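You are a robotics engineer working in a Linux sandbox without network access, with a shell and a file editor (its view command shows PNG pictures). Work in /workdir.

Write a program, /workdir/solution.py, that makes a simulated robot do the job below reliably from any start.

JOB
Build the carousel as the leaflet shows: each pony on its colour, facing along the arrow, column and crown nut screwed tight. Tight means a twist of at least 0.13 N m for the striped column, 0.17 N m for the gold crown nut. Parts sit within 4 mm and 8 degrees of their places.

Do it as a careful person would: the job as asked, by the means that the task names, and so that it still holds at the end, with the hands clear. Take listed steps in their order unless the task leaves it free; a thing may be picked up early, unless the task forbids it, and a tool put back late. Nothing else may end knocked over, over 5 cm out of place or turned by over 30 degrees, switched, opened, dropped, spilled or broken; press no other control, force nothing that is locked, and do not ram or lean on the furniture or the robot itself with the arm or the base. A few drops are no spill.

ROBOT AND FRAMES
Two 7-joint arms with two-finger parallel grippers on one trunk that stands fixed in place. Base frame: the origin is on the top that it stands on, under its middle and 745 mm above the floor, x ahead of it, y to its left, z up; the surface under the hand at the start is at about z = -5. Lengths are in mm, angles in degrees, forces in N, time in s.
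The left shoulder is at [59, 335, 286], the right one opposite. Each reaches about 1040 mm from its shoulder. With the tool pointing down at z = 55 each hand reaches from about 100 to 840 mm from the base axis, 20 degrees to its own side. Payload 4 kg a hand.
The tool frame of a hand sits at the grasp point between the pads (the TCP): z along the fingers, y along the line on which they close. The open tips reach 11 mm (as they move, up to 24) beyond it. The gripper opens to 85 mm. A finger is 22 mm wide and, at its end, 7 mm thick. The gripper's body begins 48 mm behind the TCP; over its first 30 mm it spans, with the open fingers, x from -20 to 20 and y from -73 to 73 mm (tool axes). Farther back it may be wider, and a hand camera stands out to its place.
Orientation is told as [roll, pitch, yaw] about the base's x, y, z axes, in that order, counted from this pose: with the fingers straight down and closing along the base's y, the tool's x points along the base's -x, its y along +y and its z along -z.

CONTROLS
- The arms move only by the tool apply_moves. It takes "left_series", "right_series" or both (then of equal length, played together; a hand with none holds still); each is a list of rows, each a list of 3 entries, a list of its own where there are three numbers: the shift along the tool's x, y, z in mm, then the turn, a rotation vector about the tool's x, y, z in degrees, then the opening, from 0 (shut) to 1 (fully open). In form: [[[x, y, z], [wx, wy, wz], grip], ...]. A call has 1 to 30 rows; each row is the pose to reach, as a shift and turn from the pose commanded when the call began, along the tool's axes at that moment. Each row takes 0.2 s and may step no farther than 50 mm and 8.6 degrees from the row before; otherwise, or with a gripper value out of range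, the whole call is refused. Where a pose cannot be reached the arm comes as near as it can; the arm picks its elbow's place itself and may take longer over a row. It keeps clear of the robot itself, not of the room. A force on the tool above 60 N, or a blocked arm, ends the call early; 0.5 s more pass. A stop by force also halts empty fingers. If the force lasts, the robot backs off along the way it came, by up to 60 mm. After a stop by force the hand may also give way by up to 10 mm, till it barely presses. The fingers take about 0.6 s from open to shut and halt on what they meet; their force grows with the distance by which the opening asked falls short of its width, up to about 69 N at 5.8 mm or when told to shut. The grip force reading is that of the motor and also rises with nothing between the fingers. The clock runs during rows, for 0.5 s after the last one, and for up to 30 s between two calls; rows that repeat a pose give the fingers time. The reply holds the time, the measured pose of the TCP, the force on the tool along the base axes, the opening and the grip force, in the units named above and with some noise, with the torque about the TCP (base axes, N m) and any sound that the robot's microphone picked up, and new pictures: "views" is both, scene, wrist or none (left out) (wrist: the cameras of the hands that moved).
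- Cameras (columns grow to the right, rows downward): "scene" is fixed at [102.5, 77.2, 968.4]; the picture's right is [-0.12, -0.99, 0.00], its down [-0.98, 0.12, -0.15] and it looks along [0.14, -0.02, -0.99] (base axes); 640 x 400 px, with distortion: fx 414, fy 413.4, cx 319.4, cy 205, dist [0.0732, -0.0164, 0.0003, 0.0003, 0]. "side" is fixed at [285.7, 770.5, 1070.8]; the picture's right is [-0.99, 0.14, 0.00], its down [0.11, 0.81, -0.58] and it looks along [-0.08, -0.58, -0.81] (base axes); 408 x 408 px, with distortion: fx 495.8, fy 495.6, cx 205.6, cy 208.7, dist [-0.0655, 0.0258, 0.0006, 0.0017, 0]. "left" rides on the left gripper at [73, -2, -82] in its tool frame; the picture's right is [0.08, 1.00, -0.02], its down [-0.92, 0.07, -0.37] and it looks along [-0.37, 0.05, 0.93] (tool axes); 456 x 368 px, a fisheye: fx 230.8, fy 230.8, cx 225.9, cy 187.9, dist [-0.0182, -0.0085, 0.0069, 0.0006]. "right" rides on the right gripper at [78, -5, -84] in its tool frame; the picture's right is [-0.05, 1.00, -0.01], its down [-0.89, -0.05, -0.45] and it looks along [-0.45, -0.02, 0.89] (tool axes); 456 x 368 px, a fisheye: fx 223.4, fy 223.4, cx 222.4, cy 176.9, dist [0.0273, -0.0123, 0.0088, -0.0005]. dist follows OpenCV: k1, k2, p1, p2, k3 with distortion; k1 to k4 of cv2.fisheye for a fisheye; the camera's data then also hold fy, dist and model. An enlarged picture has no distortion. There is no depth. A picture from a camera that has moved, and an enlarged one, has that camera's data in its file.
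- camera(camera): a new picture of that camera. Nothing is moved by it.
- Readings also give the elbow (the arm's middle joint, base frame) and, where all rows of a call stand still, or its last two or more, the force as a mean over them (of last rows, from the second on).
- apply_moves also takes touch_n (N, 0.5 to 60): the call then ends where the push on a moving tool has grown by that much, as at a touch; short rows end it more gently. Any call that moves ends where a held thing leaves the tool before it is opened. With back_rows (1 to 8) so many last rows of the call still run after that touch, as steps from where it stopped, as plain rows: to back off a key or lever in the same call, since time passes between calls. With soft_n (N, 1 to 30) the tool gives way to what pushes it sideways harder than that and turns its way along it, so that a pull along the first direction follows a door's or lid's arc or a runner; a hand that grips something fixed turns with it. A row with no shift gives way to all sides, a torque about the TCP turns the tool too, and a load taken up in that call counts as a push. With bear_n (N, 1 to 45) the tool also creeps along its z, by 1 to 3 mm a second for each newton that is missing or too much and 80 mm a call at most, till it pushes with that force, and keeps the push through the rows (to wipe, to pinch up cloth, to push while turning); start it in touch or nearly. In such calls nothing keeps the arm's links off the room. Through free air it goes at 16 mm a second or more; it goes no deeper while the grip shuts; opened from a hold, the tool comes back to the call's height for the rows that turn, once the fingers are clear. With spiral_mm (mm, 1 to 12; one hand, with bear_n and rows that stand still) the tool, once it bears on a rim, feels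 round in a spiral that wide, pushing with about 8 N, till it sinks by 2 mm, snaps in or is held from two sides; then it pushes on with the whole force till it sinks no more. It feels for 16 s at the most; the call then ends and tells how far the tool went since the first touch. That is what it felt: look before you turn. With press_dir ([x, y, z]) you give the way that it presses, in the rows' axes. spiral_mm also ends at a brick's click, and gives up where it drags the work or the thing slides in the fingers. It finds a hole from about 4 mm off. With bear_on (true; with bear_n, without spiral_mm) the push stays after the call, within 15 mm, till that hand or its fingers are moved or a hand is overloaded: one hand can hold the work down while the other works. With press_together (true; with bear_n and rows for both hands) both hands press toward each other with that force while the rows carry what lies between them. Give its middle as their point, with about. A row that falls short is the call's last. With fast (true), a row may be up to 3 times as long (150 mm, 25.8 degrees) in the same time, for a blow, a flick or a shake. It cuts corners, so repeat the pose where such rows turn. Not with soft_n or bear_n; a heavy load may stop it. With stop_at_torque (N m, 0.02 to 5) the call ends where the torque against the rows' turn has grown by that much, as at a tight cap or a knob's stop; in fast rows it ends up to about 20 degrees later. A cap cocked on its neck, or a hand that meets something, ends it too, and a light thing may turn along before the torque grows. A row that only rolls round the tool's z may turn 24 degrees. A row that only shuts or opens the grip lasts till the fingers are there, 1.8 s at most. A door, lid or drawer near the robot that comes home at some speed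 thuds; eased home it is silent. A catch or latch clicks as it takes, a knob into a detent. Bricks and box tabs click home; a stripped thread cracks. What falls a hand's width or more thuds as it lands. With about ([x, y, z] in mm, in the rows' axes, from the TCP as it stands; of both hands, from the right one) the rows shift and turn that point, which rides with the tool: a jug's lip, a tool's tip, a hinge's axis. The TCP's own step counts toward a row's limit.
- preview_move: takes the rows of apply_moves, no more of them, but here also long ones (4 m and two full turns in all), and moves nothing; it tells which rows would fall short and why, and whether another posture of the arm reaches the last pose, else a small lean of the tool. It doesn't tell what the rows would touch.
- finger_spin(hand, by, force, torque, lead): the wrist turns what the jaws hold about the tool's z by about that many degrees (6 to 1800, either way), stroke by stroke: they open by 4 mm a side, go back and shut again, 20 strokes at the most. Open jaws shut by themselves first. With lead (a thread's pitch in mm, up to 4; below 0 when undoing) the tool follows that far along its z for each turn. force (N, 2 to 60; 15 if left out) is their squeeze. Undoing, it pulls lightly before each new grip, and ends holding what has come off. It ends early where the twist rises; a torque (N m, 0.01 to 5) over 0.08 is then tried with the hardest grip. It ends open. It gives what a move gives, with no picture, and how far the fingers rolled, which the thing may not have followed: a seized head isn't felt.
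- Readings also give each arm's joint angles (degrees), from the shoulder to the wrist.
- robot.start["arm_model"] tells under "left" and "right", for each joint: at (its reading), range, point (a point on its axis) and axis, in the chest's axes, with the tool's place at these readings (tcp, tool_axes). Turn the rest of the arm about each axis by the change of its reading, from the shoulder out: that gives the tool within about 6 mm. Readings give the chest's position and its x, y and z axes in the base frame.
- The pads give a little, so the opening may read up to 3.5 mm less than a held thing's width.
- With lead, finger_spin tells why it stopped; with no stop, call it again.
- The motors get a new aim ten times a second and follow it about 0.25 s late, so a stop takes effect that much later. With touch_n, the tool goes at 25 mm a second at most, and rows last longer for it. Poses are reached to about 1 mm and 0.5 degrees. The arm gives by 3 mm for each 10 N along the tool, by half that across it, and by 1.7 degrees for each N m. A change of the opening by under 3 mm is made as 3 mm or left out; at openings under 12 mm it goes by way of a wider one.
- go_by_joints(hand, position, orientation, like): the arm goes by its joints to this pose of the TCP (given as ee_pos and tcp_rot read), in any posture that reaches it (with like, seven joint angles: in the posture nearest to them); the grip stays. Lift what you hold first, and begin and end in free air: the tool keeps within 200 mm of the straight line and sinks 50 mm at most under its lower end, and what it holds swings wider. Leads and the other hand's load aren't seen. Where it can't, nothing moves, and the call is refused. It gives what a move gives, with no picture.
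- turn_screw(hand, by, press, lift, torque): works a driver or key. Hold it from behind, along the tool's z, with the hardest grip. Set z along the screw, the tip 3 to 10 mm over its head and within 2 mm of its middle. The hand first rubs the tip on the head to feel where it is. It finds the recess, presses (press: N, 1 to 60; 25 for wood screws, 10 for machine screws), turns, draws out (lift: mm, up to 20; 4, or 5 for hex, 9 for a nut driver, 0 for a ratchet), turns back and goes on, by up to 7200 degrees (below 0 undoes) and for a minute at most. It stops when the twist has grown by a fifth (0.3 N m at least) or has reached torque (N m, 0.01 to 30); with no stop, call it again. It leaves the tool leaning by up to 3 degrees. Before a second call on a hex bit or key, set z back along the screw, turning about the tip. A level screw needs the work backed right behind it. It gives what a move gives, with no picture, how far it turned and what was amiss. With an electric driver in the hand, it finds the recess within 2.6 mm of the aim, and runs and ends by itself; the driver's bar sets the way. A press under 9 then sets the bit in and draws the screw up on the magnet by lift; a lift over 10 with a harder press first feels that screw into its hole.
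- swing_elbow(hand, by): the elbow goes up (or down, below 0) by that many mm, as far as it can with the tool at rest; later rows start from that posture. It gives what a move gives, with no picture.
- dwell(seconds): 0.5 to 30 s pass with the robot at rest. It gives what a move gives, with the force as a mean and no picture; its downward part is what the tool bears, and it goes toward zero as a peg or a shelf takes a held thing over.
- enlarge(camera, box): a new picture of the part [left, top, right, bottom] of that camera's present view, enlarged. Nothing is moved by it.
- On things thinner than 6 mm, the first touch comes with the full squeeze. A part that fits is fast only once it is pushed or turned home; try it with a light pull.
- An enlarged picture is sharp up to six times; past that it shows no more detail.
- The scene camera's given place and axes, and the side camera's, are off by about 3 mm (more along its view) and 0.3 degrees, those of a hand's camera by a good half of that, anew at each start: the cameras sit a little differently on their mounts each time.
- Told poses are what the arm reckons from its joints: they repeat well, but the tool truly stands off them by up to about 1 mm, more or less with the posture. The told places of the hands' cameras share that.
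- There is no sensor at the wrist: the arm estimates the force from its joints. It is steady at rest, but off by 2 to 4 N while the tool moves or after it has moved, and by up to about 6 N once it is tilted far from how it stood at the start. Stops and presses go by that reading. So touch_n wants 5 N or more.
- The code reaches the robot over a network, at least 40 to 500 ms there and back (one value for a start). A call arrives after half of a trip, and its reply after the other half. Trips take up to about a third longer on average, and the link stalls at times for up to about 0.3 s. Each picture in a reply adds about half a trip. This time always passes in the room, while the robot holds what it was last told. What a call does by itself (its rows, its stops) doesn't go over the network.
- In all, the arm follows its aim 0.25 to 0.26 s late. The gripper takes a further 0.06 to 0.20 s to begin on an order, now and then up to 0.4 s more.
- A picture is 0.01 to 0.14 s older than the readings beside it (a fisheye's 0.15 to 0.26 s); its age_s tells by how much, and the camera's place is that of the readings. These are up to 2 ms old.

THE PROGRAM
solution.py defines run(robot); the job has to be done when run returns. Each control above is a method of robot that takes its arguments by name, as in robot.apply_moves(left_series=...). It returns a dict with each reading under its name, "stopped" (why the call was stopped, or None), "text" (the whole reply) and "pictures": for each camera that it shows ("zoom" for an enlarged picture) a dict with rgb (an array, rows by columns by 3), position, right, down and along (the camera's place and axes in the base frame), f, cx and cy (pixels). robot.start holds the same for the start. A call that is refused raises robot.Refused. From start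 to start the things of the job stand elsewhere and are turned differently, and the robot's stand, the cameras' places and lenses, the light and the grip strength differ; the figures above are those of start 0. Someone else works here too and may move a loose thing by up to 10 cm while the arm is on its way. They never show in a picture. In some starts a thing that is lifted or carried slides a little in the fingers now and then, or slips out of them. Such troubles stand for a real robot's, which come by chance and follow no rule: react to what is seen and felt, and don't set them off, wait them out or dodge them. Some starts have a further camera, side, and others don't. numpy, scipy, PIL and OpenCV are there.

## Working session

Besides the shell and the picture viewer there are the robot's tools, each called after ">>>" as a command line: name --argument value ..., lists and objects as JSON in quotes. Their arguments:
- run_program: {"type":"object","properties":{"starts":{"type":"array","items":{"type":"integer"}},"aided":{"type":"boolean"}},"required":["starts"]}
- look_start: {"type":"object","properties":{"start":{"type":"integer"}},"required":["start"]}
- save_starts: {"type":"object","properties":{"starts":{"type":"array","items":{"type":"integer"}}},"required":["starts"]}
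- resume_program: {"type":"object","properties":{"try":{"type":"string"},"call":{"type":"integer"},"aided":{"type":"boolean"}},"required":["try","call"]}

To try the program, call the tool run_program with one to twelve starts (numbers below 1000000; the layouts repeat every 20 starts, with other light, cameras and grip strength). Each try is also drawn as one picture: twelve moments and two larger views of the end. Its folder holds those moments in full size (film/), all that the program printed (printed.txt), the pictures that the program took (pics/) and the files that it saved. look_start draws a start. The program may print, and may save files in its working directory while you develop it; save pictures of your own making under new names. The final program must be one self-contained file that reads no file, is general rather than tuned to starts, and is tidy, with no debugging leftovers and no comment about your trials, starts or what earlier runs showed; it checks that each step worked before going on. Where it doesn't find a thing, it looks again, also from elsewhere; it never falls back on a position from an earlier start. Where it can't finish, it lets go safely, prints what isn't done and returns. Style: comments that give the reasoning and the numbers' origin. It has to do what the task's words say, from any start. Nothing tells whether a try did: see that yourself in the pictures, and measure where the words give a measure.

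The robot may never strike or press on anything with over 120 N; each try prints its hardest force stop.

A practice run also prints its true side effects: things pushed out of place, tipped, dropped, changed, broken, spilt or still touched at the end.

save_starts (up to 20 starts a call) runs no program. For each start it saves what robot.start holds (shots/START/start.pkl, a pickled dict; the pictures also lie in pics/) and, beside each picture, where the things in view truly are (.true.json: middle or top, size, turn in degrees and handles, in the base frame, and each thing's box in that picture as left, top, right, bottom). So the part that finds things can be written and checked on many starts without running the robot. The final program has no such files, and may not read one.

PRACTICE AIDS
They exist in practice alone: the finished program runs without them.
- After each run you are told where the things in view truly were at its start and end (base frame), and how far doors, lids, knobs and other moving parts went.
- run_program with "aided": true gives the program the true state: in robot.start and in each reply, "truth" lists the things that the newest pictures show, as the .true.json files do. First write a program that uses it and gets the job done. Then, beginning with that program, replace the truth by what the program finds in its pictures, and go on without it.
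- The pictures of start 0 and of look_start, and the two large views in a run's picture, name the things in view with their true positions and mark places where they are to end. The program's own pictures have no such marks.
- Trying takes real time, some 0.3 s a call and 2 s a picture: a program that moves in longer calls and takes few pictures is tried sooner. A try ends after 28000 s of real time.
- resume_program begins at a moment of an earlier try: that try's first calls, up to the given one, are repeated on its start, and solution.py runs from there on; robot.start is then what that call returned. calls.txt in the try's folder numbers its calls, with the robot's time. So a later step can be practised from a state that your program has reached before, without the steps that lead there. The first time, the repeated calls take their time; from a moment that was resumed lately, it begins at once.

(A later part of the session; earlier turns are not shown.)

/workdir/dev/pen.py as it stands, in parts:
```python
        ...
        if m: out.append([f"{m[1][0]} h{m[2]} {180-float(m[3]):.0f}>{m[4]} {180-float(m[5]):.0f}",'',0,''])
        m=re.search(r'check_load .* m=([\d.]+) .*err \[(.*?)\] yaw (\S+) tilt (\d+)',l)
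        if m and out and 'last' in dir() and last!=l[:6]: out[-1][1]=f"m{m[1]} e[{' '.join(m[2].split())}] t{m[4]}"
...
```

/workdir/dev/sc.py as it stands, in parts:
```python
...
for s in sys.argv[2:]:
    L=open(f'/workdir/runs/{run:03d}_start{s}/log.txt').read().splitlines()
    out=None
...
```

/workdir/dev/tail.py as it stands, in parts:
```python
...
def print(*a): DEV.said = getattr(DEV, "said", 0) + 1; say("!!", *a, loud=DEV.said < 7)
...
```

>>> run_program --starts '[1,20,22,27,29,30,32,34,36,37,38,39]' --aided true

```text
start 1: the program ran to its end; ended at 1552 s after 1011 calls; force stops 1, the hardest at 88 N; side effects: none; picture: runs/021_start1/film.png
truly, at the start (base frame, mm): pink carousel pony middle [239.0, 244.0, 52.0], turned -79.0 degrees; teal carousel pony middle [256.0, 153.0, 52.0], turned -79.0 degrees; purple carousel pony middle [334.0, 168.0, 52.0], turned -79.0 degrees; yellow carousel pony middle [316.0, 259.0, 52.0], turned -79.0 degrees; striped canopy middle [433.0, -187.0, 25.0], turned -126.0 degrees; blue pennant middle [282.0, 314.0, 3.0], turned -8.0 degrees; striped column middle [312.0, -112.0, 69.0], turned -60.0 degrees; gold crown nut middle [250.0, -86.0, 15.0], turned 156.0 degrees; carousel leaflet middle [630.0, 6.0, 129.0], turned -79.0 degrees; carousel platform middle [336.0, 11.0, 20.0], turned -79.0 degrees; green work board middle [354.0, 15.0, 6.0], turned -79.0 degrees; toilet roll middle [574.0, 376.0, 45.0], turned -72.0 degrees; pink t-shirt middle [476.0, -445.0, 28.0], its own corners (two of the hem, then the upper outer ends) [[496.0, -522.0, -2.0], [474.0, -453.0, -2.0], [563.0, -378.0, -3.0], [411.0, -514.0, -3.0]], the middle of its top edge [482.0, -359.0, 1.0],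 20% lying open
truly, at the end (base frame, mm): pink carousel pony middle [353.0, -139.0, 58.0], turned -102.0 degrees; teal carousel pony middle [393.0, -196.0, 58.0], turned -12.0 degrees; purple carousel pony middle [450.0, -156.0, 58.0], turned 78.0 degrees; yellow carousel pony middle [410.0, -99.0, 58.0], turned 168.0 degrees; striped canopy middle [401.0, -148.0, 126.0], turned -163.0 degrees; blue pennant middle [399.0, -159.0, 194.0], turned -102.0 degrees; striped column middle [402.0, -148.0, 92.0], turned -2.0 degrees; gold crown nut middle [402.0, -148.0, 166.0], turned -139.0 degrees; carousel platform middle [402.0, -148.0, 20.0], turned -102.0 degrees; green work board middle [355.0, 15.0, 6.0], turned -79.0 degrees; carousel leaflet middle [630.0, 6.0, 129.0], turned -79.0 degrees; pink t-shirt middle [476.0, -445.0, 28.0], its own corners (two of the hem, then the upper outer ends) [[496.0, -522.0, -2.0], [474.0, -453.0, -2.0], [563.0, -378.0, -3.0], [411.0, -514.0, -3.0]], the middle of its top edge [482.0, -359.0, 1.0], 20% lying open
[ 621 1011.8] !! the nut does not go down
[ 939 1415.3]   !! the nut is at its stop, but the pads slip at about 0.22 N m
[1011 1551.8] built 8 tries 18 cpu 65 pics 78

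start 20: the program ran to its end; ended at 2177 s after 1611 calls; force stops 0; side effects: none; picture: runs/021_start20/film.png
truly, at the start (base frame, mm): pink carousel pony middle [209.0, 226.0, 49.0], turned -80.0 degrees; teal carousel pony middle [191.0, 324.0, 49.0], turned -80.0 degrees; purple carousel pony middle [293.0, 240.0, 49.0], turned -80.0 degrees; yellow carousel pony middle [273.0, 338.0, 49.0], turned -80.0 degrees; striped canopy middle [401.0, -142.0, 23.0], turned 44.0 degrees; blue pennant middle [321.0, 254.0, 4.0], turned 159.0 degrees; striped column middle [256.0, -86.0, 65.0], turned -177.0 degrees; gold crown nut middle [200.0, -169.0, 11.0], turned -79.0 degrees; carousel leaflet middle [575.0, 138.0, 127.0], turned -78.0 degrees; book middle [421.0, 573.0, 98.0], turned -33.0 degrees; carousel platform middle [293.0, 73.0, 17.0], turned -80.0 degrees; pink t-shirt middle [428.0, -385.0, 27.0], its own corners (two of the hem, then the upper outer ends) [[447.0, -462.0, -4.0], [425.0, -393.0, -4.0], [516.0, -319.0, -4.0], [362.0, -453.0, -4.0]], the middle of its top edge [435.0, -299.0, 0.0], 20% lying open; green work board middle [312.0, 77.0, 4.0], turned -80.0 degrees
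truly, at the end (base frame, mm): pink carousel pony middle [236.0, 107.0, 55.0], turned -118.0 degrees; teal carousel pony middle [261.0, 36.0, 55.0], turned -28.0 degrees; purple carousel pony middle [332.0, 61.0, 55.0], turned 62.0 degrees; yellow carousel pony middle [307.0, 132.0, 55.0], turned 152.0 degrees; striped canopy middle [284.0, 84.0, 121.0], turned -1.0 degrees; blue pennant middle [278.0, 72.0, 187.0], turned -117.0 degrees; striped column middle [284.0, 84.0, 88.0], turned 108.0 degrees; gold crown nut middle [284.0, 84.0, 159.0], turned -133.0 degrees; carousel platform middle [284.0, 84.0, 17.0], turned -118.0 degrees; green work board middle [313.0, 76.0, 4.0], turned -80.0 degrees; carousel leaflet middle [575.0, 138.0, 127.0], turned -78.0 degrees
[ 720 1074.7] !! the nut does not go down
[ 962 1386.6] !! the nut does not go down
[1544 2049.0]   !! the nut is at its stop, but the pads slip at about 0.33 N m
[1610 2176.8] built 8 tries 19 cpu 106 pics 84

start 22: the program ran to its end; ended at 1248 s after 763 calls; force stops 0; side effects: none; picture: runs/021_start22/film.png
truly, at the start (base frame, mm): pink carousel pony middle [225.0, 239.0, 50.0], turned -81.0 degrees; teal carousel pony middle [240.0, 146.0, 50.0], turned -81.0 degrees; purple carousel pony middle [319.0, 159.0, 50.0], turned -81.0 degrees; yellow carousel pony middle [304.0, 252.0, 50.0], turned -81.0 degrees; striped canopy middle [432.0, -182.0, 23.0], turned -16.0 degrees; blue pennant middle [264.0, 331.0, -2.0], turned 16.0 degrees; striped column middle [280.0, -150.0, 67.0], turned 47.0 degrees; gold crown nut middle [164.0, -126.0, 6.0], turned 90.0 degrees; carousel leaflet middle [579.0, 122.0, 126.0], turned -82.0 degrees; book middle [384.0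, 494.0, 96.0], turned -84.0 degrees; carousel platform middle [317.0, -1.0, 17.0], turned -81.0 degrees; green work board middle [336.0, 2.0, 3.0], turned -81.0 degrees; skittle middle [150.0, 489.0, 73.0], turned -158.0 degrees; skittle middle [669.0, -233.0, 73.0], turned 35.0 degrees
truly, at the end (base frame, mm): pink carousel pony middle [264.0, -5.0, 56.0], turned -91.0 degrees; teal carousel pony middle [315.0, -54.0, 56.0], turned -1.0 degrees; purple carousel pony middle [364.0, -3.0, 56.0], turned 89.0 degrees; yellow carousel pony middle [313.0, 46.0, 56.0], turned 179.0 degrees; striped canopy middle [314.0, -4.0, 125.0], turned -32.0 degrees; blue pennant middle [314.0, -16.0, 194.0], turned -91.0 degrees; striped column middle [314.0, -4.0, 91.0], turned 145.0 degrees; gold crown nut middle [314.0, -4.0, 165.0], turned 156.0 degrees; carousel platform middle [314.0, -4.0, 17.0], turned -91.0 degrees; green work board middle [336.0, 3.0, 3.0], turned -81.0 degrees; carousel leaflet middle [579.0, 122.0, 126.0], turned -82.0 degrees; pink t-shirt middle [443.0, -461.0, 25.0], its own corners (two of the hem, then the upper outer ends) [[461.0, -538.0, -5.0], [441.0, -469.0, -5.0], [532.0, -397.0, -5.0], [377.0, -528.0, -5.0]], the middle of its top edge [452.0, -375.0, -1.0], 20% lying open
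[ 763 1247.6] built 8 tries 17 cpu 62 pics 75

start 27: the program ran to its end; ended at 1373 s after 736 calls; force stops 0; side effects: none; picture: runs/021_start27/film.png
truly, at the start (base frame, mm): pink carousel pony middle [182.0, 184.0, 52.0], turned -76.0 degrees; teal carousel pony middle [264.0, 204.0, 52.0], turned -76.0 degrees; purple carousel pony middle [206.0, 88.0, 52.0], turned -76.0 degrees; yellow carousel pony middle [287.0, 109.0, 52.0], turned -76.0 degrees; striped canopy middle [397.0, -248.0, 26.0], turned -45.0 degrees; blue pennant middle [210.0, 252.0, 5.0], turned 117.0 degrees; striped column middle [271.0, -217.0, 69.0], turned 144.0 degrees; gold crown nut middle [144.0, -111.0, 11.0], turned -103.0 degrees; carousel leaflet middle [577.0, -9.0, 130.0], turned -75.0 degrees; pink t-shirt middle [461.0, -507.0, 29.0], its own corners (two of the hem, then the upper outer ends) [[484.0, -582.0, -1.0], [458.0, -514.0, -1.0], [544.0, -435.0, -2.0], [399.0, -578.0, -2.0]], the middle of its top edge [462.0, -420.0, 2.0], 20% lying open; green work board middle [317.0, -53.0, 7.0], turned -76.0 degrees; carousel platform middle [298.0, -58.0, 20.0], turned -76.0 degrees; succulent middle [236.0, -514.0, 50.0], turned -140.0 degrees
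truly, at the end (base frame, mm): pink carousel pony middle [241.0, -53.0, 58.0], turned -96.0 degrees; teal carousel pony middle [290.0, -108.0, 58.0], turned -6.0 degrees; purple carousel pony middle [346.0, -59.0, 58.0], turned 84.0 degrees; yellow carousel pony middle [297.0, -4.0, 58.0], turned 174.0 degrees; striped canopy middle [294.0, -56.0, 126.0], turned -37.0 degrees; blue pennant middle [292.0, -69.0, 193.0], turned -98.0 degrees; striped column middle [294.0, -56.0, 92.0], turned -169.0 degrees; gold crown nut middle [294.0, -56.0, 165.0], turned -2.0 degrees; carousel platform middle [294.0, -56.0, 20.0], turned -96.0 degrees; green work board middle [318.0, -53.0, 7.0], turned -76.0 degrees; succulent middle [236.0, -514.0, 50.0], turned -140.0 degrees; carousel leaflet middle [577.0, -9.0, 130.0], turned -75.0 degrees; pink t-shirt middle [461.0, -507.0, 29.0], its own corners (two of the hem, then the upper outer ends) [[484.0, -582.0, -1.0], [458.0, -514.0, -1.0], [544.0, -435.0, -2.0], [399.0, -578.0, -2.0]], the middle of its top edge [462.0, -420.0, 2.0], 20% lying open
[ 686 1269.7] !! the pennant is not where it was
[ 704 1304.7] !! the pennant is not where it was
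[ 735 1372.0] built 8 tries 19 cpu 74 pics 82

start 29: the program ran to its end; ended at 2083 s after 1432 calls; force stops 0; side effects: none; picture: runs/021_start29/film.png
truly, at the start (base frame, mm): pink carousel pony middle [189.0, 303.0, 47.0], turned -78.0 degrees; teal carousel pony middle [208.0, 210.0, 47.0], turned -78.0 degrees; purple carousel pony middle [287.0, 226.0, 47.0], turned -78.0 degrees; yellow carousel pony middle [268.0, 319.0, 47.0], turned -78.0 degrees; striped canopy middle [392.0, -145.0, 21.0], turned 77.0 degrees; blue pennant middle [379.0, 211.0, 1.0], turned -52.0 degrees; striped column middle [259.0, -86.0, 63.0], turned 8.0 degrees; gold crown nut middle [201.0, -15.0, 11.0], turned -29.0 degrees; carousel leaflet middle [588.0, 47.0, 125.0], turned -79.0 degrees; carousel platform middle [291.0, 66.0, 15.0], turned -78.0 degrees; skittle middle [602.0, -319.0, 71.0], turned 38.0 degrees; green work board middle [309.0, 70.0, 2.0], turned -78.0 degrees; pink t-shirt middle [434.0, -389.0, 24.0], its own corners (two of the hem, then the upper outer ends) [[455.0, -466.0, -6.0], [432.0, -397.0, -7.0], [521.0, -322.0, -7.0], [370.0, -459.0, -7.0]], the middle of its top edge [439.0, -303.0, -3.0], 20% lying open
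truly, at the end (base frame, mm): pink carousel pony middle [237.0, 63.0, 53.0], turned -104.0 degrees; teal carousel pony middle [276.0, 3.0, 53.0], turned -14.0 degrees; purple carousel pony middle [335.0, 42.0, 53.0], turned 76.0 degrees; yellow carousel pony middle [297.0, 101.0, 53.0], turned 166.0 degrees; striped canopy middle [286.0, 53.0, 120.0], turned 71.0 degrees; blue pennant middle [282.0, 41.0, 187.0], turned -108.0 degrees; striped column middle [286.0, 52.0, 86.0], turned -85.0 degrees; gold crown nut middle [286.0, 52.0, 159.0], turned 8.0 degrees; carousel platform middle [286.0, 52.0, 15.0], turned -104.0 degrees; green work board middle [309.0, 70.0, 2.0], turned -78.0 degrees; carousel leaflet middle [588.0, 47.0, 125.0], turned -79.0 degrees
[  56  123.6] !! it found no way there; nothing moved
[ 329  506.2] !! the teal pony slipped out of the fingers
[ 779 1203.1] !! the nut does not go down
[1127 1670.1] !! the pennant slipped out of the fingers
[1355 1960.0] !! the pennant does not go down
[1420 2082.6] built 8 tries 21 cpu 88 pics 110

start 30: the program ran to its end; ended at 1862 s after 1122 calls; force stops 0; side effects: none; picture: runs/021_start30/film.png
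truly, at the start (base frame, mm): pink carousel pony middle [204.0, 343.0, 53.0], turned -78.0 degrees; teal carousel pony middle [225.0, 246.0, 53.0], turned -78.0 degrees; purple carousel pony middle [307.0, 262.0, 53.0], turned -78.0 degrees; yellow carousel pony middle [285.0, 359.0, 53.0], turned -78.0 degrees; striped canopy middle [426.0, -98.0, 26.0], turned -77.0 degrees; blue pennant middle [280.0, 420.0, 5.0], turned 136.0 degrees; striped column middle [286.0, -86.0, 70.0], turned 115.0 degrees; gold crown nut middle [243.0, -96.0, 17.0], turned -170.0 degrees; succulent middle [462.0, 601.0, 50.0], turned -62.0 degrees; carousel platform middle [312.0, 97.0, 20.0], turned -78.0 degrees; carousel leaflet middle [587.0, 176.0, 130.0], turned -76.0 degrees; green work board middle [332.0, 101.0, 7.0], turned -78.0 degrees
truly, at the end (base frame, mm): pink carousel pony middle [271.0, 142.0, 59.0], turned -134.0 degrees; teal carousel pony middle [276.0, 68.0, 59.0], turned -44.0 degrees; purple carousel pony middle [350.0, 73.0, 59.0], turned 46.0 degrees; yellow carousel pony middle [346.0, 147.0, 59.0], turned 136.0 degrees; striped canopy middle [311.0, 107.0, 127.0], turned 29.0 degrees; blue pennant middle [301.0, 99.0, 196.0], turned -136.0 degrees; striped column middle [311.0, 108.0, 93.0], turned -18.0 degrees; gold crown nut middle [311.0, 108.0, 167.0], turned 127.0 degrees; carousel platform middle [311.0, 108.0, 20.0], turned -134.0 degrees; green work board middle [331.0, 101.0, 7.0], turned -78.0 degrees; carousel leaflet middle [587.0, 176.0, 130.0], turned -76.0 degrees
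[ 635 1116.3] !! the fingers missed the nut
[ 662 1173.0] !! the nut is not seen in its seat
[1122 1861.3] built 8 tries 21 cpu 98 pics 101

start 32: the program ran to its end; ended at 2325 s after 1416 calls; force stops 0; side effects: none; picture: runs/021_start32/film.png
truly, at the start (base frame, mm): pink carousel pony middle [343.0, 90.0, 52.0], turned -93.0 degrees; teal carousel pony middle [258.0, 94.0, 52.0], turned -93.0 degrees; purple carousel pony middle [263.0, 193.0, 52.0], turned -93.0 degrees; yellow carousel pony middle [348.0, 189.0, 52.0], turned -93.0 degrees; striped canopy middle [365.0, -277.0, 25.0], turned -94.0 degrees; blue pennant middle [480.0, 204.0, 1.0], turned 39.0 degrees; striped column middle [257.0, -208.0, 69.0], turned 145.0 degrees; gold crown nut middle [73.0, -195.0, 9.0], turned 26.0 degrees; carousel leaflet middle [585.0, -163.0, 128.0], turned -92.0 degrees; green work board middle [325.0, -75.0, 5.0], turned -93.0 degrees; carousel platform middle [305.0, -74.0, 19.0], turned -93.0 degrees; book middle [564.0, -565.0, 98.0], turned 105.0 degrees; pink t-shirt middle [333.0, -551.0, 27.0], its own corners (two of the hem, then the upper outer ends) [[334.0, -630.0, -3.0], [328.0, -557.0, -4.0], [433.0, -506.0, -4.0], [253.0, -602.0, -4.0]], the middle of its top edge [359.0, -468.0, 0.0], 20% lying open
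truly, at the end (base frame, mm): pink carousel pony middle [246.0, -71.0, 57.0], turned -101.0 degrees; teal carousel pony middle [291.0, -131.0, 57.0], turned -11.0 degrees; purple carousel pony middle [351.0, -86.0, 58.0], turned 79.0 degrees; yellow carousel pony middle [307.0, -26.0, 58.0], turned 169.0 degrees; striped canopy middle [299.0, -78.0, 127.0], turned -106.0 degrees; blue pennant middle [471.0, 201.0, 3.0], turned 45.0 degrees; striped column middle [299.0, -78.0, 92.0], turned -28.0 degrees; gold crown nut middle [299.0, -78.0, 167.0], turned 89.0 degrees; carousel platform middle [299.0, -78.0, 19.0], turned -101.0 degrees; green work board middle [325.0, -74.0, 5.0], turned -93.0 degrees; jacket middle [-80.0, 728.0, 317.0], turned 2.0 degrees; carousel leaflet middle [585.0, -163.0, 128.0], turned -92.0 degrees
[  67  214.7] !! the nut is not where it was
[ 109  306.6] !! the nut slipped out of the fingers
[1043 1692.8] !! the nut is not to be found
[1134 1844.2] !! the nut is not to be found
[1220 1983.9] !! the nut is not to be found
[1318 2166.8] !! the nut is not to be found
[1414 2325.0] halted
[1414 2325.0] built 6 tries 20 cpu 232 pics 247

start 34: the program ran to its end; ended at 1230 s after 862 calls; force stops 0; side effects: none; picture: runs/021_start34/film.png
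truly, at the start (base frame, mm): pink carousel pony middle [326.0, 234.0, 54.0], turned -82.0 degrees; teal carousel pony middle [244.0, 222.0, 54.0], turned -82.0 degrees; purple carousel pony middle [258.0, 126.0, 54.0], turned -82.0 degrees; yellow carousel pony middle [340.0, 138.0, 54.0], turned -82.0 degrees; striped canopy middle [463.0, -230.0, 26.0], turned 58.0 degrees; blue pennant middle [424.0, 288.0, 4.0], turned 109.0 degrees; striped column middle [309.0, -165.0, 71.0], turned 175.0 degrees; gold crown nut middle [166.0, -92.0, 10.0], turned 175.0 degrees; carousel leaflet middle [615.0, 15.0, 129.0], turned -82.0 degrees; succulent middle [582.0, 375.0, 49.0], turned -62.0 degrees; pink t-shirt middle [452.0, -488.0, 28.0], its own corners (two of the hem, then the upper outer ends) [[468.0, -566.0, -2.0], [449.0, -496.0, -2.0], [543.0, -425.0, -3.0], [384.0, -554.0, -3.0]], the middle of its top edge [462.0, -402.0, 1.0], 20% lying open; green work board middle [353.0, -23.0, 6.0], turned -82.0 degrees; carousel platform middle [334.0, -26.0, 20.0], turned -82.0 degrees
truly, at the end (base frame, mm): pink carousel pony middle [288.0, -3.0, 60.0], turned -123.0 degrees; teal carousel pony middle [307.0, -73.0, 60.0], turned -33.0 degrees; purple carousel pony middle [377.0, -55.0, 60.0], turned 57.0 degrees; yellow carousel pony middle [359.0, 16.0, 60.0], turned 147.0 degrees; striped canopy middle [333.0, -29.0, 130.0], turned 57.0 degrees; blue pennant middle [327.0, -40.0, 200.0], turned -119.0 degrees; striped column middle [333.0, -29.0, 95.0], turned 100.0 degrees; gold crown nut middle [333.0, -29.0, 171.0], turned -122.0 degrees; carousel platform middle [333.0, -29.0, 20.0], turned -123.0 degrees; green work board middle [354.0, -23.0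, 6.0], turned -82.0 degrees; carousel leaflet middle [615.0, 15.0, 129.0], turned -82.0 degrees; pink t-shirt middle [452.0, -488.0, 28.0], its own corners (two of the hem, then the upper outer ends) [[468.0, -566.0, -2.0], [449.0, -496.0, -2.0], [543.0, -425.0, -3.0], [384.0, -554.0, -3.0]], the middle of its top edge [462.0, -402.0, 1.0], 20% lying open
[ 861 1229.9] built 8 tries 18 cpu 71 pics 79

start 36: the program ran to its end; ended at 1241 s after 838 calls; force stops 0; side effects: none; picture: runs/021_start36/film.png
truly, at the start (base frame, mm): pink carousel pony middle [241.0, 241.0, 50.0], turned -94.0 degrees; teal carousel pony middle [234.0, 143.0, 50.0], turned -94.0 degrees; purple carousel pony middle [318.0, 137.0, 50.0], turned -94.0 degrees; yellow carousel pony middle [325.0, 235.0, 50.0], turned -94.0 degrees; striped canopy middle [359.0, -221.0, 24.0], turned -93.0 degrees; blue pennant middle [419.0, 235.0, 4.0], turned -51.0 degrees; striped column middle [211.0, -149.0, 66.0], turned -138.0 degrees; gold crown nut middle [173.0, -232.0, 15.0], turned 139.0 degrees; carousel leaflet middle [561.0, -44.0, 128.0], turned -94.0 degrees; carousel platform middle [277.0, -25.0, 18.0], turned -94.0 degrees; green work board middle [297.0, -26.0, 5.0], turned -94.0 degrees; pink t-shirt middle [295.0, -502.0, 27.0], its own corners (two of the hem, then the upper outer ends) [[294.0, -581.0, -3.0], [291.0, -509.0, -3.0], [397.0, -460.0, -4.0], [215.0, -552.0, -4.0]], the middle of its top edge [323.0, -420.0, 0.0], 20% lying open; toilet roll middle [543.0, 442.0, 44.0], turned 39.0 degrees
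truly, at the end (base frame, mm): pink carousel pony middle [227.0, -13.0, 55.0], turned -111.0 degrees; teal carousel pony middle [260.0, -80.0, 55.0], turned -21.0 degrees; purple carousel pony middle [326.0, -47.0, 55.0], turned 69.0 degrees; yellow carousel pony middle [294.0, 20.0, 55.0], turned 159.0 degrees; striped canopy middle [277.0, -30.0, 122.0], turned -112.0 degrees; blue pennant middle [272.0, -42.0, 189.0], turned -111.0 degrees; striped column middle [277.0, -30.0, 89.0], turned 13.0 degrees; gold crown nut middle [277.0, -30.0, 161.0], turned -38.0 degrees; carousel platform middle [277.0, -30.0, 18.0], turned -111.0 degrees; green work board middle [297.0, -26.0, 5.0], turned -94.0 degrees; pink t-shirt middle [295.0, -502.0, 27.0], its own corners (two of the hem, then the upper outer ends) [[294.0, -581.0, -3.0], [291.0, -509.0, -3.0], [397.0, -460.0, -4.0], [215.0, -552.0, -4.0]], the middle of its top edge [323.0, -420.0, 0.0], 20% lying open; carousel leaflet middle [561.0, -44.0, 128.0], turned -94.0 degrees
[  78  136.4] !! the nut slipped out of the fingers
[ 327  473.9] !! the teal pony slipped out of the fingers
[ 389  571.2] !! the purple pony slipped out of the fingers
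[ 428  655.7] !! the purple pony slipped out of the fingers
[ 838 1240.8] built 8 tries 20 cpu 85 pics 104

start 37: the program ran to its end; ended at 1229 s after 935 calls; force stops 0; side effects: none; picture: runs/021_start37/film.png
truly, at the start (base frame, mm): pink carousel pony middle [295.0, 240.0, 55.0], turned -98.0 degrees; teal carousel pony middle [281.0, 142.0, 55.0], turned -98.0 degrees; purple carousel pony middle [365.0, 128.0, 55.0], turned -98.0 degrees; yellow carousel pony middle [378.0, 227.0, 55.0], turned -98.0 degrees; striped canopy middle [339.0, -210.0, 28.0], turned -98.0 degrees; blue pennant middle [389.0, 305.0, 4.0], turned -60.0 degrees; striped column middle [226.0, -170.0, 73.0], turned 19.0 degrees; gold crown nut middle [175.0, -174.0, 17.0], turned 56.0 degrees; carousel leaflet middle [592.0, -96.0, 131.0], turned -100.0 degrees; carousel platform middle [312.0, -30.0, 22.0], turned -98.0 degrees; green work board middle [332.0, -33.0, 8.0], turned -98.0 degrees; pink t-shirt middle [295.0, -508.0, 30.0], its own corners (two of the hem, then the upper outer ends) [[288.0, -587.0, -1.0], [290.0, -514.0, -1.0], [399.0, -473.0, -1.0], [211.0, -551.0, -1.0]], the middle of its top edge [329.0, -428.0, 3.0], 20% lying open
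truly, at the end (base frame, mm): pink carousel pony middle [260.0, -10.0, 61.0], turned -117.0 degrees; teal carousel pony middle [286.0, -81.0, 61.0], turned -27.0 degrees; purple carousel pony middle [357.0, -55.0, 61.0], turned 63.0 degrees; yellow carousel pony middle [331.0, 15.0, 61.0], turned 153.0 degrees; striped canopy middle [309.0, -33.0, 132.0], turned -118.0 degrees; blue pennant middle [303.0, -44.0, 202.0], turned -117.0 degrees; striped column middle [309.0, -33.0, 97.0], turned -41.0 degrees; gold crown nut middle [309.0, -33.0, 173.0], turned 37.0 degrees; carousel platform middle [309.0, -33.0, 22.0], turned -117.0 degrees; green work board middle [332.0, -33.0, 8.0], turned -98.0 degrees; pink t-shirt middle [295.0, -508.0, 30.0], its own corners (two of the hem, then the upper outer ends) [[288.0, -587.0, -1.0], [290.0, -514.0, -1.0], [399.0, -473.0, -1.0], [211.0, -551.0, -1.0]], the middle of its top edge [329.0, -428.0, 3.0], 20% lying open; carousel leaflet middle [592.0, -96.0, 131.0], turned -100.0 degrees
[ 935 1228.9] built 8 tries 17 cpu 56 pics 72

start 38: the program ran to its end; ended at 1830 s after 905 calls; force stops 0; side effects: none; picture: runs/021_start38/film.png
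truly, at the start (base frame, mm): pink carousel pony middle [196.0, 134.0, 48.0], turned -89.0 degrees; teal carousel pony middle [194.0, 232.0, 48.0], turned -89.0 degrees; purple carousel pony middle [277.0, 234.0, 48.0], turned -89.0 degrees; yellow carousel pony middle [279.0, 136.0, 48.0], turned -89.0 degrees; striped canopy middle [323.0, -206.0, 21.0], turned 48.0 degrees; blue pennant middle [253.0, 220.0, 0.0], turned -25.0 degrees; striped column middle [193.0, -175.0, 65.0], turned -52.0 degrees; gold crown nut middle [39.0, -113.0, 4.0], turned 71.0 degrees; carousel leaflet middle [538.0, 32.0, 124.0], turned -90.0 degrees; green work board middle [273.0, -26.0, 1.0], turned -89.0 degrees; carousel platform middle [253.0, -27.0, 15.0], turned -89.0 degrees; toilet roll middle [538.0, 426.0, 40.0], turned 147.0 degrees; pink t-shirt middle [314.0, -501.0, 23.0], its own corners (two of the hem, then the upper outer ends) [[320.0, -579.0, -8.0], [310.0, -508.0, -8.0], [411.0, -449.0, -8.0], [238.0, -557.0, -8.0]], the middle of its top edge [335.0, -416.0, -4.0], 20% lying open; skittle middle [235.0, 435.0, 70.0], turned -32.0 degrees
truly, at the end (base frame, mm): pink carousel pony middle [202.0, -15.0, 54.0], turned -102.0 degrees; teal carousel pony middle [244.0, -75.0, 54.0], turned -12.0 degrees; purple carousel pony middle [305.0, -33.0, 54.0], turned 78.0 degrees; yellow carousel pony middle [273.0, 93.0, 22.0], turned -110.0 degrees; striped canopy middle [323.0, -206.0, 21.0], turned 48.0 degrees; blue pennant middle [252.0, 219.0, 0.0], turned -25.0 degrees; striped column middle [254.0, -24.0, 89.0], turned 82.0 degrees; gold crown nut middle [355.0, 88.0, 14.0], turned -108.0 degrees; green work board middle [273.0, -27.0, 1.0], turned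 -89.0 degrees; carousel platform middle [254.0, -24.0, 15.0], turned -102.0 degrees; carousel leaflet middle [538.0, 32.0, 124.0], turned -90.0 degrees; skittle middle [235.0, 435.0, 70.0], turned -32.0 degrees; toilet roll middle [538.0, 426.0, 40.0], turned 147.0 degrees; jacket middle [-187.0, 746.0, 313.0], turned 6.0 degrees
[ 450  798.2] !! the yellow pony slipped out of the fingers
[ 525  965.8] !! the yellow pony is not to be found
[ 605 1154.2] !! the yellow pony is not to be found
[ 681 1333.5] !! the yellow pony is not to be found
[ 751 1491.3] !! the yellow pony is not to be found
[ 821 1647.1] !! the yellow pony is not to be found
[ 905 1829.5] halted
[ 905 1829.5] built 4 tries 16 cpu 352 pics 224

start 39: the program ran to its end; ended at 2435 s after 1217 calls; force stops 0; side effects: none; picture: runs/021_start39/film.png
truly, at the start (base frame, mm): pink carousel pony middle [133.0, 185.0, 52.0], turned -81.0 degrees; teal carousel pony middle [148.0, 92.0, 52.0], turned -81.0 degrees; purple carousel pony middle [228.0, 103.0, 52.0], turned -81.0 degrees; yellow carousel pony middle [213.0, 197.0, 52.0], turned -81.0 degrees; striped canopy middle [299.0, -248.0, 26.0], turned 84.0 degrees; blue pennant middle [330.0, 243.0, 5.0], turned 87.0 degrees; striped column middle [186.0, -207.0, 68.0], turned -145.0 degrees; gold crown nut middle [98.0, -100.0, 12.0], turned -128.0 degrees; carousel leaflet middle [509.0, 8.0, 131.0], turned -82.0 degrees; pink t-shirt middle [348.0, -518.0, 30.0], its own corners (two of the hem, then the upper outer ends) [[365.0, -595.0, 0.0], [345.0, -525.0, 0.0], [438.0, -453.0, 0.0], [281.0, -584.0, 0.0]], the middle of its top edge [357.0, -431.0, 4.0], 20% lying open; green work board middle [243.0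, -53.0, 8.0], turned -81.0 degrees; carousel platform middle [224.0, -56.0, 21.0], turned -81.0 degrees; humidifier tank middle [297.0, 442.0, 59.0], turned -19.0 degrees
truly, at the end (base frame, mm): pink carousel pony middle [170.0, -49.0, 58.0], turned -101.0 degrees; teal carousel pony middle [212.0, -107.0, 58.0], turned -11.0 degrees; purple carousel pony middle [270.0, -65.0, 58.0], turned 79.0 degrees; yellow carousel pony middle [296.0, 41.0, 39.0], turned 100.0 degrees; striped canopy middle [299.0, -249.0, 27.0], turned 84.0 degrees; blue pennant middle [327.0, 245.0, 6.0], turned 67.0 degrees; striped column middle [220.0, -57.0, 91.0], turned 61.0 degrees; gold crown nut middle [345.0, -149.0, 20.0], turned 92.0 degrees; carousel platform middle [220.0, -57.0, 21.0], turned -101.0 degrees; green work board middle [243.0, -54.0, 8.0], turned -81.0 degrees; carousel leaflet middle [509.0, 8.0, 131.0], turned -82.0 degrees; humidifier tank middle [297.0, 442.0, 59.0], turned -19.0 degrees; pink t-shirt middle [348.0, -518.0, 30.0], its own corners (two of the hem, then the upper outer ends) [[365.0, -595.0, 0.0], [345.0, -525.0, 0.0], [438.0, -453.0, 0.0], [281.0, -584.0, 0.0]], the middle of its top edge [357.0, -431.0, 4.0], 20% lying open
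[ 542  833.2] !! the teal pony does not go down
[ 684 1090.3] !! the yellow pony slipped out of the fingers
[ 769 1308.6] !! the yellow pony is not to be found
[ 858 1533.6] !! the yellow pony is not to be found
[ 948 1760.1] !! the yellow pony is not to be found
[1037 1977.9] !! the yellow pony is not to be found
[1216 2434.4] halted
[1216 2434.4] built 4 tries 17 cpu 385 pics 232
```

```bash
cd /workdir; cp -r src tmp/src_021; for s in 29 32 36 38 39; do grep -B7 "slipped out" runs/021_start$s/log.txt | grep -E "set_fingers.* 0.0 reads|put|swing|check_load|SOUND|slipped|stopped|slide" | sed -E "s/^\[ *([0-9]+) +([0-9.]+)\] +/$s \1 \2 /; s/ +/ /g" | cut -c1-130; echo; done
```

```text
29 327 503.7 stopped: stopped in row 1 (left hand): the held thing left the tool; the commanded pose is now the measured one
29 329 506.2 !! the teal pony slipped out of the fingers
29 1125 1667.5 stopped: stopped in row 5 (left hand): the held thing left the tool; the commanded pose is now the measured one
29 1127 1670.1 !! the pennant slipped out of the fingers

32 107 303.2 stopped: stopped (left hand): the held thing left the tool; the commanded pose is now the measured one
32 109 306.6 !! the nut slipped out of the fingers

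36 76 133.0 SOUND heard: thud
36 78 136.4 !! the nut slipped out of the fingers
36 325 471.3 stopped: stopped in row 5 (left hand): the held thing left the tool; the commanded pose is now the measured one
36 327 473.9 !! the teal pony slipped out of the fingers
36 387 568.5 stopped: stopped in row 4 (left hand): the held thing left the tool; the commanded pose is now the measured one
36 389 571.2 !! the purple pony slipped out of the fingers
36 426 653.1 stopped: stopped in row 3 (left hand): the held thing left the tool; the commanded pose is now the measured one
36 428 655.7 !! the purple pony slipped out of the fingers

38 446 792.0 put 
38 450 798.2 !! the yellow pony slipped out of the fingers

39 682 1087.5 stopped: stopped in row 7 (right hand): the held thing left the tool; the commanded pose is now the measured one
39 684 1090.3 !! the yellow pony slipped out of the fingers
```

```bash
cd /workdir; cat > dev/pecks.py <<'E'
# pecks.py RUN START FROM TO : compact log with pecks folded
import re,sys
run,s,a,b=map(int,sys.argv[1:5]); W=int(sys.argv[5]) if len(sys.argv)>5 else 160; row=[]; prev=''; lastfit=None
def flush():
    global row
    if row: print('   pecks:',' '.join(row)[:700]); row=[]
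for l in open(f'/workdir/runs/{run:03d}_start{s}/log.txt'):
    m=re.match(r'\[ *(\d+) +[\d.]+\] +(.*)',l)
    if not m or not a<=int(m[1])<=b: continue
    t=' '.join(m[2].split()).replace('[ ','[').replace(' ]',']')
    if t.startswith('slide'):
        if prev.startswith('stopped'):
            v=re.findall(r'\[(.*?)\]',t); p=[float(x) for x in v[1].split()]
            row.append((f"@{m[1]} ({p[0]},{p[1]}) " if not row else '')+f"{p[2]}")
    elif t.startswith('bear_n'):
        q=t.split(); row.append(f"{q[1]}/{q[2]}:{float(q[5].strip('],')):.0f}:{100*float(q[-1]):.0f}")
    elif re.match(r'stopped.*(touch|push on)|swing|set_fingers -> \w+ [1-9]|fit#\d+ measure board|withdraw|release|grasp|measure \w|calibrate|put|screw $',t): pass
    elif t.startswith('set_fingers') and row: row.append('|'+t.split()[5])
    else:
        k=re.sub(r'fit#\d+ | moved \[.*?\]','',t)
        if k!=lastfit: flush(); print(m[1],re.sub(r' moved \[.*?\]| age 0','',t)[:W])
        lastfit=k
    prev=t
flush()
E
python3 dev/pecks.py 21 1 385 660
```

```text
387 set_fingers -> right 0.0 reads 25.7 gf 32.9
392 fit#88 check_load nut m=0.59 [339.7 9. 176.8] yaw 62.9 lean 0.7 | err [-0.2 -0.2 -1.9] yaw -96 tilt 1
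392 fit#89 check_load nut m=0.53 [342.6 7.3 170.1] yaw 61.1 lean 5.1 | err [3.9 -2.3 -8.6] yaw -98 tilt 1
392 fit#90 aim canopy m=0.92 [340. 9.1 102.6] yaw -87.6 lean 0.0 | err [0. 0.1 -0.5] yaw 60 tilt 0
396 stopped: stopped in row 13 (right hand): the force on the tool changed by as much as was asked; the commanded pose now
   pecks: @396 (340.6,9.1) 184.6
401 stopped: stopped in row 10 (right hand): the force on the tool changed by as much as was asked; the commanded pose now
   pecks: @401 (341.9,8.7) 185.2 185.6 186.5
416 stopped: stopped in row 8 (right hand): the force on the tool changed by as much as was asked; the commanded pose now l
   pecks: @416 (338.9,8.6) 186.9
421 stopped: stopped in row 9 (right hand): the force on the tool changed by as much as was asked; the commanded pose now l
   pecks: @421 (340.5,8.9) 187.4
426 stopped: stopped in row 8 (right hand): the force on the tool changed by as much as was asked; the commanded pose now l
   pecks: @426 (340.7,8.9) 187.7
431 stopped: stopped in row 9 (right hand): the force on the tool changed by as much as was asked; the commanded pose now l
   pecks: @431 (340.6,9.9) 188.2 188.4 188.6
446 stopped: stopped in row 8 (right hand): the force on the tool changed by as much as was asked; the commanded pose now l
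   pecks: @446 (339.4,10.0) 189.4
451 stopped: stopped in row 10 (right hand): the force on the tool changed by as much as was asked; the commanded pose now
   pecks: @451 (338.6,8.7) 188.9
456 stopped: stopped in row 9 (right hand): the force on the tool changed by as much as was asked; the commanded pose now l
   pecks: @456 (341.9,8.9) 189.3 189.2
466 stopped: stopped in row 10 (right hand): the force on the tool changed by as much as was asked; the commanded pose now
   pecks: @466 (341.3,10.7) 189.3
471 stopped: stopped in row 8 (right hand): the force on the tool changed by as much as was asked; the commanded pose now l
   pecks: @471 (339.7,11.1) 189.6 189.8
481 stopped: stopped in row 9 (right hand): the force on the tool changed by as much as was asked; the commanded pose now l
   pecks: @481 (341.5,9.1) 189.9 190.0 189.7
496 stopped: stopped in row 8 (right hand): the force on the tool changed by as much as was asked; the commanded pose now l
   pecks: @496 (338.0,8.7) 189.8 189.7
506 stopped: stopped in row 9 (right hand): the force on the tool changed by as much as was asked; the commanded pose now l
   pecks: @506 (339.1,6.5) 189.5 189.7
516 stopped: stopped in row 10 (right hand): the force on the tool changed by as much as was asked; the commanded pose now
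   pecks: @516 (341.2,7.7) 189.8 189.6 189.8
531 stopped: stopped in row 9 (right hand): the force on the tool changed by as much as was asked; the commanded pose now l
   pecks: @531 (343.4,9.5) 190.1
536 stopped: stopped in row 11 (right hand): the force on the tool changed by as much as was asked; the commanded pose now
   pecks: @536 (343.0,10.7) 189.6
541 stopped: stopped in row 9 (right hand): the force on the tool changed by as much as was asked; the commanded pose now l
   pecks: @541 (341.6,11.1) 190.0 189.9
551 stopped: stopped in row 10 (right hand): the force on the tool changed by as much as was asked; the commanded pose now
   pecks: @551 (339.8,11.5) 189.8 189.6
561 stopped: stopped in row 9 (right hand): the force on the tool changed by as much as was asked; the commanded pose now l
   pecks: @561 (337.8,10.7) 189.8 189.7
571 stopped: stopped in row 10 (right hand): the force on the tool changed by as much as was asked; the commanded pose now
   pecks: @571 (336.4,9.5) 189.8
576 stopped: stopped in row 11 (right hand): the force on the tool changed by as much as was asked; the commanded pose now
   pecks: @576 (337.6,7.8) 189.7
581 stopped: stopped in row 10 (right hand): the force on the tool changed by as much as was asked; the commanded pose now
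   pecks: @581 (337.3,6.0) 189.7
586 stopped: stopped in row 9 (right hand): the force on the tool changed by as much as was asked; the commanded pose now l
   pecks: @586 (338.6,5.9) 189.7
591 stopped: stopped in row 10 (right hand): the force on the tool changed by as much as was asked; the commanded pose now
   pecks: @591 (340.1,5.3) 189.8 189.8 189.9
606 stopped: stopped in row 9 (right hand): the force on the tool changed by as much as was asked; the commanded pose now l
   pecks: @606 (343.0,6.4) 189.7
611 stopped: stopped in row 10 (right hand): the force on the tool changed by as much as was asked; the commanded pose now
   pecks: @611 (343.8,8.3) 189.8
611 plan -> right h11 tool [343.8 8.3 189.8] yaw 151.7 lean 179.8 to board tool [387.7 -150.4 32.1] yaw 160.2 lean 179.7 cpu 43
614 stopped: stopped in row 1 (right hand): the force on the tool changed by as much as was asked; the commanded pose now l
   pecks: @614 (395.4,-135.9) 173.4
614 plan -> right h11 tool [395.4 -135.9 173.4] yaw 160.5 lean 178.6 to board tool [442.4 -139.9 32.1] yaw 160.2 lean 179.7 cpu 44
616 stopped: stopped in row 2 (right hand): the force on the tool changed by as much as was asked; the commanded pose now l
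   pecks: @616 (402.6,-137.2) 173.4
616 plan -> right h11 tool [402.6 -137.2 173.4] yaw 160.4 lean 178.8 to board tool [370.8 -210.3 32.1] yaw 160.2 lean 179.7 cpu 44
618 stopped: stopped (right hand): the force on the tool passed its limit at 88 N (the readings are from after the stop); t
619 stopped: stopped in row 2 (right hand): the force on the tool changed by as much as was asked; the commanded pose now l
   pecks: @619 (405.0,-149.7) 173.3
621 !! the nut does not go down
628 fit#92 measure canopy m=0.03 [348.6 -10.5 109.4] yaw -86.2 lean 6.5 | err [-51.6 136.6 6.2] yaw 57 tilt 0
628 spot -> canopy m=0.13 [539.2 -111.9 1.3] yaw 8.1 lean 4.7| err [137.5 39. -101.8] yaw 151 tilt 0
628 fit#93 measure canopy m=0.04 [557.2 -117.6 -22.1] yaw 6.0 lean 9.0 | err [154.6 34.9 -125.5] yaw 149 tilt 0
628 spot -> canopy m=0.87 [401.1 -147.4 102.8] yaw 36.7 lean 0.2| err [-0.9 1.7 -0.3] yaw 180 tilt 0
628 fit#94 measure canopy m=0.82 [401.9 -148.3 101.9] yaw 36.9 lean 0.5 | err [-0.3 0.8 -1.2] yaw 180 tilt 0
628 measure -> True size [0.928 0.928 1.02]
628 advance nut
634 fit#96 measure nut m=0.59 [400.4 -148.4 153.6] yaw 69.2 lean 0.7 | err [-1.6 -0.2 -2.1] yaw -92 tilt 0
634 spot -> nut m=0.68 [381.8 -147.8 127.3] yaw 0.3 lean 4.2| err [-19. 0.5 -28.4] yaw -161 tilt 0
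634 fit#97 measure nut m=0.59 [400.6 -148.5 153.7] yaw 1.8 lean 1.0 | err [-1.5 -0.2 -1.9] yaw -159 tilt 0
634 spot -> nut m=0.64 [399.4 -141.6 144.5] yaw -0.5 lean 3.1| err [-2.1 5.7 -11.2] yaw -161 tilt 0
634 fit#98 measure nut m=0.58 [400.4 -148.5 153.5] yaw -2.0 lean 0.9 | err [-1.6 -0.2 -2.2] yaw -163 tilt 0
634 measure -> True size [0.928 0.928 1.02]
634 fit#100 misfit canopy m=0.78 [400.5 -148.7 101.3] yaw -83.2 lean 0.0 | err [-1.5 0.3 -1.8] yaw 60 tilt 0
634 misfit -> nut [-0.2 0.1 -0.3] yaw 85.1 lean 1.0
634 plan -> right h11 tool [400.5 -148. 183.9] yaw 136.9 lean 179.0 to canopy tool [400.5 -148.7 184.2] yaw 136.8 lean 180.0 cpu 51
638 fit#101 sight nut m=0.65 [402.2 -149. 153.8] yaw 1.6 lean 0.7 | err [0.2 -0.8 -1.9] yaw -159 tilt 0
638 fit#102 sight nut m=0.65 [402.2 -149.1 153.8] yaw 1.5 lean 0.8 | err [0.3 -0.9 -1.9] yaw -159 tilt 0
642 set_fingers -> right 0.0 reads 26.0 gf 32.4
642 screw
   pecks: 6/43:184:-4 6/43:183:1 6/43:183:0 6/43:182:-4 6/43:182:-1 |25.7 6/43:182:-6 6/43:181:4 6/43:181:1 6/43:180:-4 6/43:180:-10
```

```bash
cd /workdir; ls; wc -l src/*.py
```

```text
dev
pics
runs
shots
solution.py
src
start0
tmp
   89 src/a_geometry.py
  206 src/b_shapes.py
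  242 src/c_vision.py
  185 src/d_arm.py
  100 src/e_kit.py
  309 src/f_bench.py
  294 src/g_handling.py
  169 src/h_job.py
 1594 total
```

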